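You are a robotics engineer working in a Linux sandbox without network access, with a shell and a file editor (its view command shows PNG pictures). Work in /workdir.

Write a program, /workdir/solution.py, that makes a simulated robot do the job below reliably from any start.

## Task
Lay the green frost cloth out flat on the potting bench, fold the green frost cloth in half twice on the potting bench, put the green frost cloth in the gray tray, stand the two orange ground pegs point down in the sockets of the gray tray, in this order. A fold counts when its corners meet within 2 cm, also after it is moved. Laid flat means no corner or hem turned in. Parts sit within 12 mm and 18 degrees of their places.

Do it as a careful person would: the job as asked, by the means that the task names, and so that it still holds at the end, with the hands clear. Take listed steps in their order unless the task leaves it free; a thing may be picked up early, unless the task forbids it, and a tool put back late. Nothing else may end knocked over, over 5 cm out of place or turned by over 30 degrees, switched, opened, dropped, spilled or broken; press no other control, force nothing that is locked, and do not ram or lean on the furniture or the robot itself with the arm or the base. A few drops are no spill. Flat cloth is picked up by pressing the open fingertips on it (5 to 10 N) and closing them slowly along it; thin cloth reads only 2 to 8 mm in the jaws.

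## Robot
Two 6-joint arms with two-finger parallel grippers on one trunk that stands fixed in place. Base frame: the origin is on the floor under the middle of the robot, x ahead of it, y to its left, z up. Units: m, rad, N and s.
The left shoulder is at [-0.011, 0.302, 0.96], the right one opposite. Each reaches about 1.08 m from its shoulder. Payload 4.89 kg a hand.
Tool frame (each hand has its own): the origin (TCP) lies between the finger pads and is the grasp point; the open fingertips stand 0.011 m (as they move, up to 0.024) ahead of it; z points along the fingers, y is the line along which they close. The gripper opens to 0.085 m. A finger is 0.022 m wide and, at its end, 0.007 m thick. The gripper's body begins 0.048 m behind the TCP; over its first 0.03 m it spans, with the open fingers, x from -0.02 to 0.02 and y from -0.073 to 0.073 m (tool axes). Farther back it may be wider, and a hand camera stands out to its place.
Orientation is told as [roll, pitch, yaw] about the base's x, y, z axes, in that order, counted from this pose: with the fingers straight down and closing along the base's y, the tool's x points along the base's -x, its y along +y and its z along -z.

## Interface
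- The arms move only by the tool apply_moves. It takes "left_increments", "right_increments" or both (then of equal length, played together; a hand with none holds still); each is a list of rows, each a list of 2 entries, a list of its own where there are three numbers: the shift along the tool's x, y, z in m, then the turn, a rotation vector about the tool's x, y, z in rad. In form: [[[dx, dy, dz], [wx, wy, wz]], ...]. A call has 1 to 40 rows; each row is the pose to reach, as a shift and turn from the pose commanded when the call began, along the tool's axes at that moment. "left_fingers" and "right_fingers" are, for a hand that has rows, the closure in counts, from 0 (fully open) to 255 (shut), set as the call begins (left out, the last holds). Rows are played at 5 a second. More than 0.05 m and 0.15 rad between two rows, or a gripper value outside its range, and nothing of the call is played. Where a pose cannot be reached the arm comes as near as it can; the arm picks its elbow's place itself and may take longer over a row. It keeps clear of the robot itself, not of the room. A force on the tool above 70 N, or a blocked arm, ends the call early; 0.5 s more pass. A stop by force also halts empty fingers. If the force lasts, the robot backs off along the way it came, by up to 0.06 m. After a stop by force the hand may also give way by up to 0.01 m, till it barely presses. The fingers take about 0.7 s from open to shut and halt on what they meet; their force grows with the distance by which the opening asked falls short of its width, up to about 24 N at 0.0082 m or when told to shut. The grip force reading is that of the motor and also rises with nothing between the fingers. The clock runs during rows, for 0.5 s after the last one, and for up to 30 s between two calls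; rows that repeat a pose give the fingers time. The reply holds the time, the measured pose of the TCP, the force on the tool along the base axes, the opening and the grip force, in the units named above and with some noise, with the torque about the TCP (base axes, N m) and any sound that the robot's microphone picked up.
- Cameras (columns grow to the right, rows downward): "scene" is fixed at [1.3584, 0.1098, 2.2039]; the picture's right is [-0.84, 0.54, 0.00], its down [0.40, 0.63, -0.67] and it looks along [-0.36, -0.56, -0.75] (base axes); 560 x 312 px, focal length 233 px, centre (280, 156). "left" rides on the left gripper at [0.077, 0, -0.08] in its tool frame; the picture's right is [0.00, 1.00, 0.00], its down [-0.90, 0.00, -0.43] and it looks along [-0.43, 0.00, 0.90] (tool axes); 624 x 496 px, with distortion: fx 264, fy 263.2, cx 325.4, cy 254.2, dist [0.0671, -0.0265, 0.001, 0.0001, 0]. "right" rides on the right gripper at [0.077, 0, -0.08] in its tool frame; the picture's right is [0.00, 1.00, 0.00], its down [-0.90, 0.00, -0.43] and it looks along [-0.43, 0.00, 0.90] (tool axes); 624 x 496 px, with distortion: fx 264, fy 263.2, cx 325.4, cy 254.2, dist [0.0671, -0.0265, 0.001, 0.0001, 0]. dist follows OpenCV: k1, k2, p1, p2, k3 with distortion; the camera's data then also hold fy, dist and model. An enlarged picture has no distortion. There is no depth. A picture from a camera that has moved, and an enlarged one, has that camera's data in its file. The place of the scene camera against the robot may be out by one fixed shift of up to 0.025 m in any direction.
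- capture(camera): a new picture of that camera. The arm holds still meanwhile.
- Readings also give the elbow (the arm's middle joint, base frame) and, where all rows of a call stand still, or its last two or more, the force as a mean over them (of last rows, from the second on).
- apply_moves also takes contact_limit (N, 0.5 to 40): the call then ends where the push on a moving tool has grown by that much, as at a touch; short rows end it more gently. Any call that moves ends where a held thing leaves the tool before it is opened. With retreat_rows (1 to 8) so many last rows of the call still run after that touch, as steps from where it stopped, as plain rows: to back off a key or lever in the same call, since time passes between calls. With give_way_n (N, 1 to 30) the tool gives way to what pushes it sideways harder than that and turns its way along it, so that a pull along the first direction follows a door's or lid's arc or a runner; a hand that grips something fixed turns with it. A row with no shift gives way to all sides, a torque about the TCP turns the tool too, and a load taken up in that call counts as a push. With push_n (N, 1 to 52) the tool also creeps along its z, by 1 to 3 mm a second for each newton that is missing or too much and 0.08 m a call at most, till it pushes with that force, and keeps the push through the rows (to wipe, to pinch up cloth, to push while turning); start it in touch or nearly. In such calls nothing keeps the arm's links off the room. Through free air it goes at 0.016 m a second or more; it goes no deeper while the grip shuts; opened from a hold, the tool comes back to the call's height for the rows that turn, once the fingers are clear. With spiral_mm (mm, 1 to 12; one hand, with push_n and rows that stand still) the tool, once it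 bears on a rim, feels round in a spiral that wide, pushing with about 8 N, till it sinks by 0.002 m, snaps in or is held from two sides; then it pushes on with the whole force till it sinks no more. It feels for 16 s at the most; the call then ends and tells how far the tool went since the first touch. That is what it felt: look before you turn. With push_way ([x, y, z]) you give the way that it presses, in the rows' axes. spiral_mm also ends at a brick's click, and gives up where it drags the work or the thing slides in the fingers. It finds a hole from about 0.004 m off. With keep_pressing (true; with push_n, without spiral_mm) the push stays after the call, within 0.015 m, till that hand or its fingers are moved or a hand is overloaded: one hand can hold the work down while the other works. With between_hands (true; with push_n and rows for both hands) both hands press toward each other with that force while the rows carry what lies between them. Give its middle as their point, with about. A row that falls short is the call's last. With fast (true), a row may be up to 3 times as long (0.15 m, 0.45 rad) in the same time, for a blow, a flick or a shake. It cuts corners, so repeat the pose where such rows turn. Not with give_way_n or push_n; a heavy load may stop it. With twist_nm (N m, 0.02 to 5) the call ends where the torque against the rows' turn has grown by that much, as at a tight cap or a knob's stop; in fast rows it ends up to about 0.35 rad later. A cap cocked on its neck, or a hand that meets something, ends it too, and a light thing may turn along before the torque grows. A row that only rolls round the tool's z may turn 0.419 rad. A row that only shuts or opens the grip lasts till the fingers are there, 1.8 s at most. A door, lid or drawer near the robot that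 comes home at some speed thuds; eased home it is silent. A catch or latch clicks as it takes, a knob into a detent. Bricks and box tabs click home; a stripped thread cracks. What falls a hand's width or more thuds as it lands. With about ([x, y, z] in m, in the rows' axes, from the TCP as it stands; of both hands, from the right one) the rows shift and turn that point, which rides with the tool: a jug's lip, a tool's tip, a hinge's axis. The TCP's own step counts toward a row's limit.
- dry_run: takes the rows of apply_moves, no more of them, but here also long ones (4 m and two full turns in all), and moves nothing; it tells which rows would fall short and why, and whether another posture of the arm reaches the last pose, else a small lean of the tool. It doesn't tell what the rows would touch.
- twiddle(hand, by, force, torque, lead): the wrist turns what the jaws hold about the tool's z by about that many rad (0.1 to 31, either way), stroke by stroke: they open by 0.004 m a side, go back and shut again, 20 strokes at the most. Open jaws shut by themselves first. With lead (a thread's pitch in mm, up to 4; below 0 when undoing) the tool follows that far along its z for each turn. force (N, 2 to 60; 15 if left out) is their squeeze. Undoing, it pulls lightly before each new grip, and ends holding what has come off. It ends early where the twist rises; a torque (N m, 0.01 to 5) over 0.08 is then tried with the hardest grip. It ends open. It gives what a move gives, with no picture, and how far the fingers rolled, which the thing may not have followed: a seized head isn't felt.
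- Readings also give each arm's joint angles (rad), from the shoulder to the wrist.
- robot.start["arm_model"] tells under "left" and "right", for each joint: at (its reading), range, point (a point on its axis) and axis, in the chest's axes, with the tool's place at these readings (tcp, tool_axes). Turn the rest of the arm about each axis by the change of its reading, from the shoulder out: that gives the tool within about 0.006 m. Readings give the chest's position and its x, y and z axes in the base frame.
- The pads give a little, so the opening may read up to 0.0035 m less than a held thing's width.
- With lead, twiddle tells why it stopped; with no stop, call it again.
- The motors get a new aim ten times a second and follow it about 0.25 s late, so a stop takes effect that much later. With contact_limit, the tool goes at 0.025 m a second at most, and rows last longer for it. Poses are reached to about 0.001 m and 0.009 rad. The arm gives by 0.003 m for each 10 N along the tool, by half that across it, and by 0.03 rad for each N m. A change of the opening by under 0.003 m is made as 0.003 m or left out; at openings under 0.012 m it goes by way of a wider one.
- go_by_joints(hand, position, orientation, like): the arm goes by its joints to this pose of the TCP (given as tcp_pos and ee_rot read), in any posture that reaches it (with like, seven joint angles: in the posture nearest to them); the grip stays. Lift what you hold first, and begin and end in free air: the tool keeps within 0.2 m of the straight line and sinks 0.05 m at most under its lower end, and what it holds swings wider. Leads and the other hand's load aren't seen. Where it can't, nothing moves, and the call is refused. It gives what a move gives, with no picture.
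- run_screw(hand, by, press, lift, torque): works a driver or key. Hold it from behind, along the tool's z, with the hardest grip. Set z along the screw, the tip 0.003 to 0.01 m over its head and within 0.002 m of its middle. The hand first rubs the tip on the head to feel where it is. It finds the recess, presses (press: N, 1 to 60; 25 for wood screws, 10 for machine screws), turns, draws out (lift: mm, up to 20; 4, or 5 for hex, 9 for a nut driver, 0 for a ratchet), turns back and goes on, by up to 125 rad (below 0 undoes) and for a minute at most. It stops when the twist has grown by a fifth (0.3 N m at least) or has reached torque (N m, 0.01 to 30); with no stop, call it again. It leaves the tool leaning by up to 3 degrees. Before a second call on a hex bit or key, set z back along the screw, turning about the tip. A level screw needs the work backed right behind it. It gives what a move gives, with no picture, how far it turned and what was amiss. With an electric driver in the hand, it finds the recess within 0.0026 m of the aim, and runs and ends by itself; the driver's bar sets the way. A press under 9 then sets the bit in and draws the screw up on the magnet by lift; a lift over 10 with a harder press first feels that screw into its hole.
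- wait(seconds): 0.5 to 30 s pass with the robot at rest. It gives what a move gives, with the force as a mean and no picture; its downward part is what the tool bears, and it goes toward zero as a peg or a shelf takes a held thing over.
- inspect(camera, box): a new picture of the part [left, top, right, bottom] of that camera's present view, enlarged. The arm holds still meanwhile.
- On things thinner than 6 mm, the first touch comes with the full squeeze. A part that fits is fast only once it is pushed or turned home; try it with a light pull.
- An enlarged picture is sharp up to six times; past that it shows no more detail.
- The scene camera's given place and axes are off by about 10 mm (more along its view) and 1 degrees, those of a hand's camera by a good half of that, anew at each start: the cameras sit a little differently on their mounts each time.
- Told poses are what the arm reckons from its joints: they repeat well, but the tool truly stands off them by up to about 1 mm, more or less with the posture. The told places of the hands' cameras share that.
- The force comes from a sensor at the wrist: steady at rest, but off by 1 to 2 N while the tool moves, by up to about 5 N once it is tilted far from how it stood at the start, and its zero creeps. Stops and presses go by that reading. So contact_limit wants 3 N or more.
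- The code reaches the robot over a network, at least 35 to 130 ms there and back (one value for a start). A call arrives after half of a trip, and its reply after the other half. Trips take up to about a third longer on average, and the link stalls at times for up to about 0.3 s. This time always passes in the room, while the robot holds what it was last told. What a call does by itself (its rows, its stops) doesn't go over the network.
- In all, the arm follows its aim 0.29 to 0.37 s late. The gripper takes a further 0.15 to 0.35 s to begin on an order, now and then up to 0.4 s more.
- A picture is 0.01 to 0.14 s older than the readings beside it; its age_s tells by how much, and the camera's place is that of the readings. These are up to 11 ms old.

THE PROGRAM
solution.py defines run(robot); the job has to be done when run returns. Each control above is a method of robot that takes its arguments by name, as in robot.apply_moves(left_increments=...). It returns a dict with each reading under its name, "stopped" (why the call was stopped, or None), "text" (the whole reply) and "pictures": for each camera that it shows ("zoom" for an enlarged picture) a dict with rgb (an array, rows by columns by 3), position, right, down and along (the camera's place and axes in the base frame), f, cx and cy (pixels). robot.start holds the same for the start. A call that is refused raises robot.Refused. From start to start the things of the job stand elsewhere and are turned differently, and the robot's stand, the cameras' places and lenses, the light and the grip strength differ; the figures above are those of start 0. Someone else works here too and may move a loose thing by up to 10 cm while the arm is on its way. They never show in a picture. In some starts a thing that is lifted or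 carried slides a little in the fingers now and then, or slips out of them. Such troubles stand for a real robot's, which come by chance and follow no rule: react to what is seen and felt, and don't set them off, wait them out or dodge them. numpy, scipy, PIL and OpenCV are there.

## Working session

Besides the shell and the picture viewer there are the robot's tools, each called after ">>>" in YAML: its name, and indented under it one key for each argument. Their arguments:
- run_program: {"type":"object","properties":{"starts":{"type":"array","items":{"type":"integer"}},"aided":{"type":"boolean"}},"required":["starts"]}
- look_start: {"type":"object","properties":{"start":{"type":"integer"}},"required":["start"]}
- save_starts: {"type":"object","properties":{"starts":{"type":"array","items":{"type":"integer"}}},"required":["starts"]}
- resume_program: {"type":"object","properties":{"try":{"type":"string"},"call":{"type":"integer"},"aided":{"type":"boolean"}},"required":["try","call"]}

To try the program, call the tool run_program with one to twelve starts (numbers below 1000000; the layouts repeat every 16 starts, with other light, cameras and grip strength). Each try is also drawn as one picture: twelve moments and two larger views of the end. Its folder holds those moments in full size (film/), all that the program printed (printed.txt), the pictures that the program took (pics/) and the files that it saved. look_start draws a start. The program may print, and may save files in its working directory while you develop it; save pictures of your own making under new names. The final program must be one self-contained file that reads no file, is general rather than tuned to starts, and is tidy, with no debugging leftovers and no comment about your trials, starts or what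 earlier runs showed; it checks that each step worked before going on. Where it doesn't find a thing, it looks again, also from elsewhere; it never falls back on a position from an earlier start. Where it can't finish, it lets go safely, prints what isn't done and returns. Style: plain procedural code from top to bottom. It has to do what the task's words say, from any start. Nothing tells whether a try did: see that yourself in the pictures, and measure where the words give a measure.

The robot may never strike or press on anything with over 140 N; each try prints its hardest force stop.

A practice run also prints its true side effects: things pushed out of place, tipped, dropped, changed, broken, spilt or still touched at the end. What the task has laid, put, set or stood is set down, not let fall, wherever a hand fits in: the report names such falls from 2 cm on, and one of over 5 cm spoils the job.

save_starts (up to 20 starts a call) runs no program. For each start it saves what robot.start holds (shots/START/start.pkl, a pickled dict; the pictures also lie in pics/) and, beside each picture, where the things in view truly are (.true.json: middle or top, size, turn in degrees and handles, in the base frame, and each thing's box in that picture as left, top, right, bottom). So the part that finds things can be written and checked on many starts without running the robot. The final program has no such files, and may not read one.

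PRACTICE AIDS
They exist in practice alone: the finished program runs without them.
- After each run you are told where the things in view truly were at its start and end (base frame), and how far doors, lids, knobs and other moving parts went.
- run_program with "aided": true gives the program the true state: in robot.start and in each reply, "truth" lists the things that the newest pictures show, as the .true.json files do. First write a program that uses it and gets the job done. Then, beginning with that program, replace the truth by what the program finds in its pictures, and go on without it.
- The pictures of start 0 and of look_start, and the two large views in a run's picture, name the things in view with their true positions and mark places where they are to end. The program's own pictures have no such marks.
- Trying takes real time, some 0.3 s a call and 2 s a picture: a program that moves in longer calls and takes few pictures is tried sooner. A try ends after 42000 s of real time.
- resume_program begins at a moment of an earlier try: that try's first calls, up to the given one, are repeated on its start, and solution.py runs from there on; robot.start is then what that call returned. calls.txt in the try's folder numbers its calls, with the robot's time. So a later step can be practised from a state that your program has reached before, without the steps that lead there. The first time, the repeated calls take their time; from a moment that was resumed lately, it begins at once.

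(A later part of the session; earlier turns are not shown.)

```bash
cd /workdir; ls; wc -l dev/*.py
```

```text
__pycache__
dev
old
pics
runs
shots
solution.py
start0
    56 dev/cal.py
   623 dev/core.py
    77 dev/dbg.py
    23 dev/e1.py
    14 dev/e10.py
    14 dev/e2.py
    23 dev/e3.py
    32 dev/e4.py
    39 dev/e5.py
    24 dev/e6.py
    10 dev/e7.py
    33 dev/e8.py
    13 dev/e9.py
     4 dev/ed.py
   406 dev/flat.py
   229 dev/flat_old.py
   128 dev/fold.py
    75 dev/fold_1h.py
    68 dev/fold_old.py
   100 dev/fold_rev.py
    18 dev/geo.py
    30 dev/kin.py
    78 dev/lib0.py
   158 dev/lib1.py
    33 dev/main.py
    90 dev/mock.py
    12 dev/mock2.py
    17 dev/montage.py
   146 dev/pegs.py
     9 dev/show.py
    16 dev/t1.py
    32 dev/t2.py
    14 dev/t3.py
    15 dev/t4.py
    12 dev/t5.py
    24 dev/t6.py
    16 dev/t7.py
    16 dev/t8.py
     6 dev/t9.py
    24 dev/x1.py
     2 dev/x10.py
     2 dev/x11.py
    49 dev/x12.py
    17 dev/x13.py
    12 dev/x14.py
    21 dev/x15.py
    20 dev/x16.py
    26 dev/x17.py
    34 dev/x18.py
    17 dev/x19.py
    48 dev/x2.py
    27 dev/x20.py
    27 dev/x21.py
     9 dev/x22.py
    48 dev/x23.py
    28 dev/x3.py
    38 dev/x4.py
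    33 dev/x5.py
    18 dev/x6.py
    18 dev/x7.py
    25 dev/x8.py
    14 dev/x9.py
  3290 total
```

```bash
cd /workdir; cat dev/core.py
```

```text
from types import SimpleNamespace

import cv2
import numpy as np
from scipy.ndimage import gaussian_filter1d, maximum_filter1d
from scipy.optimize import least_squares
from scipy.spatial.distance import cdist
from scipy.spatial.transform import Rotation

HANDS = ("left", "right")
DOWN = np.diag([-1.0, 1.0, -1.0])
SHORT, LONG = 0.374, 0.453
EDGE, HEM, FAR, SIDE = -0.264, -0.056, 0.138, -0.195
RIGHTWARD, DRAG = np.array([0.0, -1.0]), np.array([0.914, -0.407])
PLUMB = np.pi / 2
TIP, SWIFT = 0.024, 0.1
BOTTLE = np.array([(0.056, -0.78, height) for height in (0.05, 0.1, 0.15, 0.2)])
RIM = 0.063
SOCKET = (-0.157, 0.06)
FINGERS_ROW = 318
APART = {"left": 0.25, "right": 0.55}
S = SimpleNamespace()


class Unfinished(Exception):
    """A step could not be done."""


# ---------------------------------------------------------------- geometry

def unit(v):
    return np.asarray(v, float) / np.linalg.norm(v)


def heading(v):
    return np.arctan2(v[1], v[0])


def along(angle):
    return np.array([np.cos(angle), np.sin(angle)])


def wrap(angle):
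    return (angle + np.pi) % (2 * np.pi) - np.pi


def cross(a, b):
    return a[..., 0] * b[..., 1] - a[..., 1] * b[..., 0]


def to_bench(point):
    return S.axes.T @ (np.asarray(point) - S.origin)


def set_frame(origin, yaw):
    """Work in the frame with this origin and yaw from now on."""
    S.origin, S.axes = np.array(origin, float), Rotation.from_euler("z", yaw).as_matrix()
    S.shoulder = {h: to_bench(np.add(S.robot.start["chest position"], S.robot.start["arm_model"][h]["point"][0]))
                  for h in HANDS}
    S.aim, S.told = {}, {}
    for hand in HANDS:
        take_bearings(hand, 0.0)


def take_bearings(hand, yaw_near):
    """Make the pose that a hand has the one that it is meant to have."""
    place, axes = S.told[hand] = tool(hand)
    roll, pitch, yaw = Rotation.from_matrix(axes @ DOWN).as_euler("xyz")
    S.aim[hand] = np.array([*place, yaw_near + wrap(yaw - yaw_near), -pitch, roll])


def tool(hand):
    axes = Rotation.from_euler("xyz", S.now[hand + "_ee_rot"]).as_matrix() @ DOWN
    return to_bench(S.now[hand + "_tcp_pos"]), S.axes.T @ axes


def attitude(yaw=0.0, tilt=0.0, roll=0.0):
    return Rotation.from_euler("xyz", [roll, -tilt, yaw]).as_matrix() @ DOWN


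def leaning(yaw, tilt, roll, swing):
    """An attitude's angles after the wrist has swung toward a level direction by as much as that is long."""
    axes = Rotation.from_rotvec([-swing[1], swing[0], 0]).as_matrix() @ attitude(yaw, tilt, roll)
    roll, pitch, turned = Rotation.from_matrix(axes @ DOWN).as_euler("xyz")
    return yaw + wrap(turned - yaw), -pitch, roll


def arm_span(hand, place, axes):
    """How far upper arm and forearm must stretch for a tool pose, and the arm's bearing."""
    wrist = place - 0.242 * axes[:, 2] - S.shoulder[hand]
    offset = -0.134 if hand == "left" else 0.134
    bearing = heading(wrist) - np.arcsin(np.clip(offset / np.hypot(*wrist[:2]), -1, 1))
    side = np.array([*along(bearing + np.pi / 2), 0])
    return np.linalg.norm(wrist - offset * side - 0.1 * unit(np.cross(axes[:, 2], side))), bearing


def bearing_to(hand, spot):
    return arm_span(hand, np.array([*spot[:2], 0.0]), DOWN)[1]


def skeleton(hand, place, axes):
    """Points along the middle of an arm's links for a tool pose."""
    span, bearing = arm_span(hand, place, axes)
    side = np.array([*along(bearing + np.pi / 2), 0])
    base, offset, centre = S.shoulder[hand], (-0.134 if hand == "left" else 0.134) * side, place - 0.242 * axes[:, 2]
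    wrist = centre - 0.1 * unit(np.cross(axes[:, 2], side))
    way, run = unit(wrist - offset - base), min(0.425, (span ** 2 + 0.425 ** 2 - 0.392 ** 2) / (2 * span))
    elbow = base + run * way + np.sqrt(0.425 ** 2 - run ** 2) * np.cross(way, side)
    joints = [base, base + offset, elbow + offset, elbow, wrist - offset, wrist, centre, place + axes @ [0.03, 0, -0.07]]
    return np.concatenate([np.linspace(a, b, 10) for a, b in zip(joints, joints[1:])])


def strain(hand, place, axes):
    """By how much a tool pose is too far out, too near the arm's base or too near the bottle, and where to lean."""
    links, (span, bearing) = skeleton(hand, place, axes), arm_span(hand, place, axes)
    outward = np.array([*along(bearing), (place - links[0])[2]])
    cramped = max(0.18 - cdist(links[60:], links[:20]).min(), 0.2 - np.hypot(*(links[60] - links[0])[:2]), 0.161 - span)
    return max((span - 0.805, outward), (cramped, (links[0] - place) * [1, 1, 0]),
               (0.105 - cdist(links[30:], BOTTLE).min(), np.array([0, -1, 0])), key=lambda pair: pair[0])


def reaching(hand, pose, most=1.6):
    """The tool's place and axes for a pose, leaning about the fingertips as far as the arm demands."""
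    axes, options = attitude(*pose[3:]), []
    tips = pose[:3] + TIP * axes[:, 2]
    for _ in np.arange(0, most, 0.03):
        place = tips - TIP * axes[:, 2]
        excess, way = strain(hand, place, axes)
        options.append((excess, place, axes))
        if excess < 0:
            break
        axes = Rotation.from_rotvec(0.03 * unit(np.cross(axes[:, 2], way))).as_matrix() @ axes
    return min(options, key=lambda option: option[0])[1:]


def clearance(poses):
    """The least distance between the two arms' links, with the hands at these poses or else where they are."""
    return cdist(*(skeleton(h, *reaching(h, np.array(poses.get(h, S.aim[h]), float))) for h in HANDS)).min()


def within_reach(hand, pose):
    """Whether a hand can take a pose just as it is given."""
    return strain(hand, np.array(pose[:3]), attitude(*pose[3:]))[0] < 0 and abs(pose[3] - bearing_to(hand, pose)) < 2.8


def farthest(hand, y, z, lean):
    """How far over the bench a hand gets along a line, leaning by no more than so much."""
    for x in np.arange(0.2, EDGE, -0.01):
        if strain(hand, *reaching(hand, np.array([x, y, z + TIP, 0, 0, 0]), lean))[0] < 0:
            break
    return x


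# ------------------------------------------------------------------ motion

def act(name, **args):
    reply = getattr(S.robot, name)(**args)
    if "left_tcp_pos" in reply:
        S.now = reply
    return reply


def between(hand, start, end, share):
    """A pose part of the way from one to another, passing wide of the arm's base."""
    pose, base = start + share * (end - start), S.shoulder[hand][:2]
    radius = max(np.linalg.norm(pose[:2] - base), min(0.3, *(np.linalg.norm(p[:2] - base) for p in (start, end))))
    return np.array([*(base + radius * unit(pose[:2] - base)), *pose[2:]])


def move(step=0.045, fingers=None, settle=0, pressed=False, options=None, returning=False, **ways):
    """Lead hands through poses (x, y, z, yaw, tilt, roll); what is None or left out stays. True if undisturbed."""
    pace, origin = max(1.0, step / 0.045), {h: [tuple(S.aim[h])] for h in ways}
    rows = {h: [S.told[h] if pressed else tool(h)] for h in ways}
    for leg in zip(*ways.values()):
        ends = {h: np.array([old if new is None else new for old, new in zip(S.aim[h], [*pose] + [None] * 6)])
                for h, pose in zip(ways, leg)}
        count = max(max(np.linalg.norm((ends[h] - S.aim[h])[:3]) / step,
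                        np.linalg.norm((ends[h] - S.aim[h])[3:]) / (0.13 * pace)) for h in ways)
        for share in [*np.linspace(0, 1, int(count) + 2)[1:], 1.0][:None if pace > 1 and count > 0.1 else -1]:
            poses = {h: reaching(h, between(h, S.aim[h], ends[h], share)) for h in ways}
            gaps = {h: (place - rows[h][-1][0], Rotation.from_matrix(rows[h][-1][1].T @ axes).as_rotvec())
                    for h, (place, axes) in poses.items()}
            parts = 1 + int(max(max(np.linalg.norm(shift) / 0.048, np.linalg.norm(turn) / 0.14)
                                for shift, turn in gaps.values()) / pace)
            for hand, (shift, turn) in gaps.items():
                for _ in range(parts):
                    place, axes = rows[hand][-1]
                    rows[hand].append((place + shift / parts, axes @ Rotation.from_rotvec(turn / parts).as_matrix()))
        S.aim.update(ends)
    rows = {h: way + way[-1:] * settle for h, way in rows.items()}
    for first in range(0, len(next(iter(rows.values()))) - 1, 39):
        args = dict(options or {}, fast=True) if pace > 1 else dict(options or {})
        for hand, way in rows.items():
            place, axes = way[first]
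            args[hand + "_increments"] = [[(axes.T @ (p - place)).tolist(),
                                           Rotation.from_matrix(axes.T @ a).as_rotvec().tolist()]
                                          for p, a in way[first + 1:first + 40]]
            S.told[hand] = way[:first + 40][-1]
            if fingers is not None:
                args[hand + "_fingers"] = fingers
        reply = act("apply_moves", **args)
        if reply["stopped"] or max(np.linalg.norm(tool(h)[0] - S.told[h][0]) for h in ways) > 0.012:
            for hand in ways:
                take_bearings(hand, S.aim[hand][3])
            if "other arm" in reply["text"] and not returning:
                move(returning=True, **origin)
            return False
    return True


def can_go(hand, *poses):
    """Whether the robot says that a hand gets through these poses just as they are given."""
    place, axes = tool(hand)
    rows = [[(axes.T @ (pose[:3] - place)).tolist(), Rotation.from_matrix(axes.T @ attitude(*pose[3:])).as_rotvec().tolist()]
            for pose in np.array(poses)]
    return "short" not in S.robot.dry_run(**{hand + "_increments": rows})["text"]


def other(hand):
    return HANDS[hand == "left"]


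def parked(hand):
    """A pose for an idle hand, out of the other's way."""
    x, y = S.shoulder[hand][:2]
    spot = (max(x + 0.15, -0.45), min(y + 0.42, 0.67)) if hand == "left" else (max(x + 0.32, -0.25), -0.8)
    return (*spot, 0.36, 0.0, 0.0, 0.0)


def lift(hand, height):
    """The waypoint straight above a hand that is at least so high."""
    return None, None, max(S.aim[hand][2], height)


def park(hand):
    if np.linalg.norm(S.aim[hand] - parked(hand)) > 0.01:
        move(**{hand: [lift(hand, 0.2), parked(hand)]}, step=SWIFT, fingers=0)


def grip(hands, fingers, rows=2, **options):
    args = {}
    for hand in hands:
        args[hand + "_increments"] = [[[0, 0, 0], [0, 0, 0]]] * rows
        args[hand + "_fingers"] = fingers
    act("apply_moves", **args, **options)


def counts(opening):
    return int(round(255 * (1 - opening / 0.0853)))


# ------------------------------------------------------------------ seeing

def camera(picture, fix):
    """Place and axes of the camera in the working frame, with its mount's error taken out."""
    axes = S.axes.T @ np.array([picture["right"], picture["down"], picture["along"]]).T
    return to_bench(picture["position"]) + axes @ fix[:3], axes @ Rotation.from_rotvec(fix[3:]).as_matrix()


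def project(picture, fix, points):
    place, axes = camera(picture, fix)
    seen = (points - place) @ axes
    x, y = (np.clip(seen[..., i] / np.maximum(seen[..., 2], 1e-3), -1.5, 1.5) for i in (0, 1))
    k1, k2, p1, p2, k3 = picture.get("dist", np.zeros(5))
    r = x * x + y * y
    radial = 1 + k1 * r + k2 * r ** 2 + k3 * r ** 3
    x, y = x * radial + 2 * p1 * x * y + p2 * (r + 2 * x * x), y * radial + p1 * (r + 2 * y * y) + 2 * p2 * x * y
    return np.stack([picture["cx"] + picture["f"] * x, picture["cy"] + picture.get("fy", picture["f"]) * y], -1)


def top_view(picture, fix, middle, half, height, cell):
    """The picture drawn onto a level square (columns along x, rows along y), and which cells it shows."""
    ticks = np.arange(-half, half, cell)
    x, y = np.meshgrid(middle[0] + ticks, middle[1] + ticks)
    pixels = project(picture, fix, np.dstack([x, y, np.full_like(x, height)])).astype(np.float32)
    rgb = cv2.remap(np.ascontiguousarray(picture["rgb"]), pixels, None, cv2.INTER_CUBIC)
    shown = (pixels > 1).all(-1) & (pixels < np.array(picture["rgb"].shape[1::-1]) - 2).all(-1)
    return SimpleNamespace(rgb=rgb, shown=shown, pixels=pixels, corner=np.array(middle[:2]) - half, cell=cell, x=x, y=y)


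def logs_of(view):
    return np.log(cv2.GaussianBlur(view.rgb.astype(np.float32), (0, 0), 1.0) + 6).transpose(2, 0, 1)


def green_of(view):
    """Cells that are greener than the bench round them, in light or shade."""
    red, green, blue = logs_of(view)
    tint = green - (red + blue) / 2
    ground = np.median(np.append(tint[view.shown & (tint < 0.12)], 0.02))
    mask = ((tint > ground + 0.075) & (green > red - 0.05) & view.shown).astype(np.uint8)
    return cv2.morphologyEx(cv2.medianBlur(mask, 3), cv2.MORPH_CLOSE, np.ones((3, 3)))


def outline_of(view, mask):
    """The largest patch's border, counterclockwise, a point every millimetre; None without one."""
    borders = cv2.findContours(mask, cv2.RETR_EXTERNAL, cv2.CHAIN_APPROX_NONE)[0]
    border = max(borders, key=cv2.contourArea, default=None)
    if border is None or cv2.contourArea(border) * view.cell ** 2 < 0.0004:
        return None
    line = gaussian_filter1d(border[:, 0] * view.cell + view.corner, 1.0, axis=0, mode="wrap")
    line = line if cross(line, np.roll(line, -1, 0)).sum() > 0 else line[::-1]
    length = np.concatenate([[0], np.cumsum(np.linalg.norm(np.diff(line, axis=0), axis=1))])
    return np.stack([np.interp(np.arange(0, length[-1], 0.001), length, line[:, i]) for i in (0, 1)], 1)


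def straight_run(line):
    """How many millimetres of a line run straight from its start."""
    for length in range(10, min(len(line) // 2, 600), 5):
        if np.abs(cross(line[:length] - line[0], unit(line[length] - line[0]))).max() > 0.0012 + 0.000025 * length:
            break
    return length


def corners_of(line):
    """The outline's points that may be corners of the cloth, with their inward direction and a merit."""
    back, ahead = line - np.roll(line, 16, 0), np.roll(line, -16, 0) - line
    turn = np.arctan2(cross(back, ahead), (back * ahead).sum(1))
    found = []
    for index in np.flatnonzero((turn > 0.9) & (turn == maximum_filter1d(turn, 25, mode="wrap"))):
        onward = np.roll(line, -index, 0)
        sides = onward[4:], onward[::-1][3:]
        a, b = (unit(side[12:20].mean(0) - side[:8].mean(0)) for side in sides)
        angle = np.arctan2(cross(a, b), a @ b)
        if not 0.3 < angle < 2.4:
            continue
        tip = sides[0][:20].mean(0) + a * cross(sides[1][:20].mean(0) - sides[0][:20].mean(0), b) / cross(a, b)
        blunt = np.linalg.norm(line - tip, axis=1).min() * np.tan(angle / 2)
        runs = [straight_run(side) / 1000 for side in sides]
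        merit = -abs(angle - 1.55) / 0.25 - max(0, blunt - 0.0012) / 0.001 + np.log(min(*runs, 0.08) / 0.02)
        found.append(SimpleNamespace(place=tip if blunt < 0.003 and angle > 1.1 else line[index], inward=unit(a + b),
                                     index=index, angle=angle, blunt=blunt, runs=runs, merit=merit))
    return found


def orange_of(view):
    red, green, blue = logs_of(view)
< truncated lines 337-343 >
...9, 0.33, 0.27, 1.0, 0.22):
        labels = cv2.connectedComponents((orange > level).astype(np.uint8))[1]
        for label in np.flatnonzero(np.abs(np.bincount(labels.ravel()) * view.cell ** 2 - 0.0018) < 0.0009):
            cells = np.stack([view.x[labels == label], view.y[labels == label]], 1)
            middle = cells.mean(0)
            way = np.linalg.svd(cells - middle, full_matrices=False)[2][0]
            run, side = (cells - middle) @ way, cross(way, cells - middle)
            place = middle + way * (run.max() + run.min()) / 2
            if (0.088 < np.ptp(run) < 0.115 and 0.02 < np.ptp(side) < 0.042
                    and all(np.linalg.norm(place - peg.place) > 0.02 for peg in found)):
                found.append(SimpleNamespace(place=place, way=way * np.sign(run.max() + run.min())))
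    return found


def shade_of(view):
    """A function that gives the view's brightness, on a logarithmic scale, at places."""
    shade = np.log(cv2.cvtColor(view.rgb, cv2.COLOR_RGB2GRAY).astype(np.float32) + 10)
    shade = cv2.GaussianBlur(shade, (0, 0), 0.0006 / view.cell)
    return lambda points: cv2.remap(shade, ((points - view.corner) / view.cell).astype(np.float32), None,
                                    cv2.INTER_LINEAR, borderMode=cv2.BORDER_REPLICATE)


def rings_in(view):
    """Places that look like a socket's mouth in a view drawn at its height, with their merits, the best first."""
    at, grid = shade_of(view), np.dstack([view.x, view.y])
    rings = sum(np.tanh((at(grid + 0.012 * way) - at(grid + 0.0085 * way)) / 0.2)
                for way in along(np.arange(16) * np.pi / 8).T) / 16 * view.shown
    rings = cv2.GaussianBlur(rings.astype(np.float32), (0, 0), 0.0007 / view.cell)
    peaks = (rings == cv2.dilate(rings, np.ones((15, 15)))) & (rings > 0.35)
    return sorted(zip(grid[peaks], rings[peaks]), key=lambda ring: -ring[1])[:25]


def tray_in(view):
    """The tray's middle, yaw and sockets in a view drawn at the height of its rim; None if it does not show."""
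    at, rings, best = shade_of(view), rings_in(view), (0.9, None)
    for left, left_merit in rings:
        for right, right_merit in rings:
            if abs(np.linalg.norm(left - right) - 2 * SOCKET[1]) < 0.006:
                across = unit(left - right)
                ahead = np.array([across[1], -across[0]])
                middle = (left + right) / 2 - SOCKET[0] * ahead
                walls = middle + np.array([np.outer(np.linspace(-0.13, 0.0, 30), ahead) + side * 0.122 * across
                                           for side in (1, -1)])
                rim = np.tanh(np.ptp([at(walls + shift * across) for shift in np.linspace(-0.004, 0.004, 7)], axis=0) / 0.3)
                merit = min(left_merit, right_merit) + rim.mean(1).min()
                if merit > best[0]:
                    best = merit, SimpleNamespace(middle=middle, yaw=heading(ahead), sockets=[left, right], merit=merit)
    return best[1]


def landmarks(picture):
    """Distinct spots on the bench in a picture: their rays in the camera's axes, looks and bearings."""
    place, axes = camera(picture, np.zeros(6))
    view = top_view(picture, np.zeros(6), place, 1.3 * place[2], 0.0, place[2] / 300)
    usable = (cv2.erode(view.shown.astype(np.uint8), np.ones((9, 9))) > 0) & (view.pixels[..., 1] < FINGERS_ROW)
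    usable &= (view.x > EDGE) & (view.x < 0.2) & (view.y > -0.75)
    keys, looks = cv2.SIFT_create(2000, contrastThreshold=0.006).detectAndCompute(
        cv2.cvtColor(view.rgb, cv2.COLOR_RGB2GRAY), usable.astype(np.uint8))
    spots = np.array([[*((np.array(k.pt) - 0.25) * view.cell + view.corner), 0] for k in keys]).reshape(-1, 3)
    return SimpleNamespace(spots=spots, rays=(spots - place) @ axes, looks=looks, angles=np.radians([k.angle for k in keys]))


def mount_error(pictures):
    """The camera's shift and turn on its mount that make the pictures agree, and how many spots bear it out."""
    marks, pairs = [landmarks(p) for p in pictures], []
    for i, a in enumerate(marks):
        for j, b in enumerate(marks[:i]):
            if min(len(a.spots), len(b.spots)) > 1:
                same = np.array([(m.queryIdx, m.trainIdx) for m, n in cv2.BFMatcher().knnMatch(a.looks, b.looks, k=2)
                                 if m.distance < 0.8 * n.distance], int).reshape(-1, 2).T
                same = same[:, (np.linalg.norm(a.spots[same[0]] - b.spots[same[1]], axis=1) < 0.04)
                            & (np.cos(a.angles[same[0]] - b.angles[same[1]]) > 0.9)]
                pairs.append(((i, a.rays[same[0]]), (j, b.rays[same[1]])))

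    def misses(fix):
        cameras, gaps = [camera(p, fix) for p in pictures], [0.05 * fix]
        for pair in pairs:
            ends = []
            for index, rays in pair:
                place, rays = cameras[index][0], rays @ cameras[index][1].T
                ends.append(place[:2] - rays[:, :2] * place[2] / rays[:, 2:])
            gaps.append((ends[0] - ends[1]).ravel())
        return np.concatenate(gaps)

    fix = np.zeros(6)
    for scale in (0.01, 0.003, 0.001, 0.0005):
        fix = least_squares(misses, fix, loss="cauchy", f_scale=scale, x_scale=0.01).x
    return fix, (np.abs(misses(fix)[6:]).reshape(-1, 2).max(1) < 0.001).sum()


def snap(hand):
    return act("capture", camera=hand)["pictures"][hand]


def enlarged(hand, middle, half, height):
    """A sharp picture of a level square, from where the hand stands."""
    lens = dict(S.lens[hand])
    place, axes = tool(hand)
    lens.update(position=S.origin + S.axes @ (place + axes @ S.mount[hand][0]),
                **dict(zip(("right", "down", "along"), (S.axes @ axes @ S.mount[hand][1]).T)))
    pixels = project(lens, S.fix[hand], np.array([[middle[0] + a, middle[1] + b, height]
                                                  for a in (-half, 0, half) for b in (-half, 0, half)]))
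    low, high = np.maximum(pixels.min(0), 0), np.minimum(pixels.max(0), [lens["rgb"].shape[1], FINGERS_ROW])
    return act("inspect", camera=hand, box=[int(v) for v in (*low, *high)])["pictures"]["zoom"]


def zoom(hand, middle, half, height=0.002, cell=0.001):
    return top_view(enlarged(hand, middle, half, height), S.fix[hand], middle, half, height, cell)


def eye_pose(hand, eye, *angles):
    """The pose that puts the hand's camera at a place."""
    return (*(np.array(eye) - attitude(*angles) @ S.mount[hand][0]), *angles, *[0] * (3 - len(angles)))


# ------------------------------------------------------------------ survey

def wake(robot):
    S.robot, S.now = robot, robot.start
    set_frame((0, 0, 0.8), 0.0)
    S.lens = {h: robot.start["pictures"][h] for h in HANDS}
    S.fix = {h: np.zeros(6) for h in HANDS}
    S.mount = {}
    for hand in HANDS:
        (place, axes), (eye, eye_axes) = tool(hand), camera(S.lens[hand], S.fix[hand])
        S.mount[hand] = axes.T @ (eye - place), axes.T @ eye_axes


def find_kit():
    """Take the bench's frame roughly from the two pegs, seen from high above."""
    for ahead, aside, yaw in ((0.5, 0.0, 0.0), (0.6, 0.15, 0.3), (0.42, -0.15, -0.3), (0.65, -0.1, 0.0)):
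        move(left=[(ahead, aside + 0.25, 0.47, yaw)], right=[(ahead, aside - 0.3, 0.47, yaw)], fingers=0, settle=1)
        for hand in HANDS:
            pegs = pegs_in(top_view(snap(hand), S.fix[hand], (0.6, 0.0), 0.8, 0.022, 0.002))
            for a in pegs:
                for b in pegs:
                    gap = b.place - a.place
                    if 0.1 < np.linalg.norm(gap) < 0.18 and a.way @ b.way < -0.9 and cross(a.place, gap) > 0:
                        yaw = heading(gap) - np.pi / 2
                        set_frame((*((a.place + b.place) / 2 + 0.227 * along(yaw)), S.origin[2]), yaw)
                        return
    raise Unfinished("the pegs and the tray were not found")


def survey():
    """Measure the bench's height, the cameras' mounts and the tray, whose middle becomes the frame's origin."""
    find_kit()
    move(left=[(-0.21, 0.2, 0.3, 0.0), (None, None, 0.055)], right=[(-0.05, -0.45, 0.4, 0.0), ()], fingers=255)
    if move(left=[(None, None, -0.02)], step=0.01, options={"contact_limit": 4}):
        raise Unfinished("the bench was not felt")
    S.origin[2] += tool("left")[0][2] - TIP
    S.aim["left"][2] = TIP
    move(left=[(None, None, 0.25)])
    eyes = {"left": (-0.2, 0.06, 0.32), "right": (-0.1, -0.45, 0.32)}
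    pictures = {h: [] for h in HANDS}
    for angles in ((1.0, -0.2, 0.0), (0.0, -0.2, 0.4), (0.0, -0.2, -0.4), (-0.9, -0.2, 0.0), (0.0, 0.1, 0.0)):
        move(**{h: [eye_pose(h, eyes[h], *angles)] for h in HANDS}, fingers=0, settle=2)
        for hand in HANDS:
            pictures[hand].append(snap(hand))
    for hand in HANDS:
        S.fix[hand], support = mount_error(pictures[hand])
        note('fix', hand, (S.fix[hand] * 1000).round(1), support)
    tray = find_tray()
    set_frame(S.origin + S.axes @ [*tray.middle, 0], heading(S.axes[:, 0]) + tray.yaw)


def find_tray():
    for x, y, z, yaw in ((-0.2, 0.0, 0.32, 0.0), (-0.17, 0.06, 0.36, 0.4), (-0.25, -0.05, 0.42, -0.3)):
        move(left=[eye_pose("left", (x, y, z), yaw, 0.0)], fingers=0, settle=1)
        tray = tray_in(zoom("left", (-0.1, 0.0), 0.2, RIM, 0.0007))
        if tray:
            return tray
    raise Unfinished("the tray was not found")


# ------------------------------------------------------------------- cloth

def overview():
    """The cloth's outline, seen by the right hand from above the free part of the bench."""
    for y, height, half in ((-0.45, 0.52, 0.36), (-0.35, 0.6, 0.5), (-0.55, 0.58, 0.5)):
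        for x in np.arange(max(-0.12, S.shoulder["right"][0] + 0.45), -0.5, -0.02):
            pose = eye_pose("right", (x, y, height), 0.0, np.arctan2(np.array([-0.3, 0.22]) - x, height).mean() - 0.18)
            if within_reach("right", pose):
                break
        move(right=[lift("right", 0.15), pose], step=SWIFT, fingers=0, settle=1)
        view = zoom("right", (-0.04, y - 0.02), half)
        line = outline_of(view, green_of(view) * ((view.x < -0.01) | (view.y > -0.725)) * (view.x < 0.25))
        shown('over', view, line)
        if line is not None:
            return line
    raise Unfinished("the cloth was not found")


def roomy(spot, yaw, tilt, level):
    """Whether the hand's camera stays clear of the bench, the kit and the things beyond the free part."""
    x, y, z = np.array([*spot, level]) + attitude(yaw, tilt) @ [0.1, 0, -0.104]
    return z > (0.1 if y > -0.16 else 0.06) and not (x > -0.04 and y < -0.7) and not (x > 0.15 and y > -0.25)


def pinch_attitude(hand, spots, closing, yaw_near=None, level=0.0):
    """Yaw and tilt, with level fingertips, that reach some spots and close as nearly as may be along a direction."""
    bearing, options = bearing_to(hand, spots[0]), []
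    for half_turn in (0, np.pi):
        for skew in np.arange(-8, 9) / 10:
            yaw = bearing + wrap(heading(closing) - np.pi / 2 + half_turn + skew - bearing)
            for tilt in np.arange(-8, 4) / 10:
                cost = 2 * abs(skew) + abs(tilt) + 0.15 * abs(yaw - (bearing if yaw_near is None else yaw_near))
                options.append((cost, yaw, tilt))
    for _, yaw, tilt in sorted(options):
        if (roomy(spots[0], yaw, tilt, level)
                and all(within_reach(hand, tips_at(spot, z, yaw, tilt)) for spot in spots for z in (0.0, 0.03))
                and all(clearance({hand: tips_at(spots[0], z, yaw, tilt)}) > 0.175 for z in (0.0, 0.1))):
            return yaw, tilt
    return None


def tips_at(spot, height, yaw, tilt, roll=0.0):
    """The pose that has the shut fingertips at a height over a spot."""
    return (*(np.array([*spot, height]) - TIP * attitude(yaw, tilt, roll)[:, 2]), yaw, tilt, roll)


def tips_of(hand):
    place, axes = tool(hand)
    return place + TIP * axes[:, 2]


def holds(hand):
    return 0.0008 < S.now[hand + "_opening"] < 0.02


def rise(hand, heights, **options):
    """Go straight up by these heights, counted from the commanded pose."""
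    up = tool(hand)[1][2]
    act("apply_moves", **{hand + "_increments": [[(up * h).tolist(), [0, 0, 0]] for h in heights]}, **options)
    S.aim[hand][:3] = tool(hand)[0]


def standing(spot, height, opening, yaw, tilt, roll):
    """The pose that has the point between the fingertips over a spot and their lowest edge at a height."""
    axes = attitude(yaw, tilt, roll)
    ahead = TIP - 0.057 + np.sqrt(0.057 ** 2 - (opening / 2 - 0.0063) ** 2)
    drop = 0.011 * abs(axes[2, 0]) + (opening / 2 + 0.007) * abs(axes[2, 1])
    return (*(np.array([*spot, height + drop]) - ahead * axes[:, 2]), yaw, tilt, roll)


def astride(hold, opening, height):
    """The pose with the inner finger on the cloth at the hold's depth and the outer one on the bench."""
    roll = hold.side * min(0.0016 * hold.layers / (opening + 0.007), 0.16)
    return standing(hold.place + (hold.depth - opening / 2) * hold.inward, height, opening, hold.yaw, hold.tilt, roll)


def hold_at(hand, place, inward, layers, depth, yaw_near=None):
    """How a hand may gather so many layers at a place on the cloth's edge; None if it cannot."""
    stance = pinch_attitude(hand, [place + share * depth * inward for share in (0.45, 1.0)], inward, yaw_near)
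    return stance and SimpleNamespace(place=np.array(place[:2]), inward=inward, layers=layers, depth=depth, yaw=stance[0],
                                      tilt=stance[1], side=np.sign(along(stance[0] + np.pi / 2) @ inward))


def gather(hand, hold):
    """Press the open fingertips astride the cloth's edge and sweep it up against the inner finger; tells the opening."""
    wide = hold.depth + 0.008; D.f = []
    move(**{hand: [lift(hand, 0.1), astride(hold, wide, 0.08), astride(hold, wide, 0.015)]}, fingers=counts(wide))
    move(**{hand: [astride(hold, wide, -0.003)]}, step=0.012, settle=1)
    for opening in np.linspace(wide, 0, 4 + (hold.layers > 1))[1:]:
        move(**{hand: [astride(hold, opening, -0.003)]}, fingers=counts(opening), pressed=True, settle=2)
        D.f.append(round(S.now[hand + '_force'][2]))
    move(**{hand: [astride(hold, 0.0, 0.012)]}, step=0.012, settle=1)
    note('   gather', hand, hold.depth, D.f, S.now[hand + "_opening"], near(hand))
    return S.now[hand + "_opening"]


def pinch(hand, hold, roll=0.07):
    """Press the open fingertips on the cloth, close them along it and lift a little; tells the opening."""
    spot, stance = hold.place + hold.depth * hold.inward, (hold.yaw, hold.tilt, roll * hold.side)
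    move(**{hand: [lift(hand, 0.1), tips_at(spot, 0.08, *stance), tips_at(spot, 0.015, *stance)]},
         fingers=counts(min(2 * hold.depth + 0.01, 0.062) if roll else 0.045), settle=1)
    move(**{hand: [tips_at(spot, -0.015, *stance)]}, step=0.01, options={"contact_limit": 4})
    rise(hand, [-0.002])
    rise(hand, [0, 0.008, 0.016], **{hand + "_fingers": 255})
    note('   pinch', hand, hold.depth, S.now[hand + "_opening"], near(hand))
    return S.now[hand + "_opening"]
```

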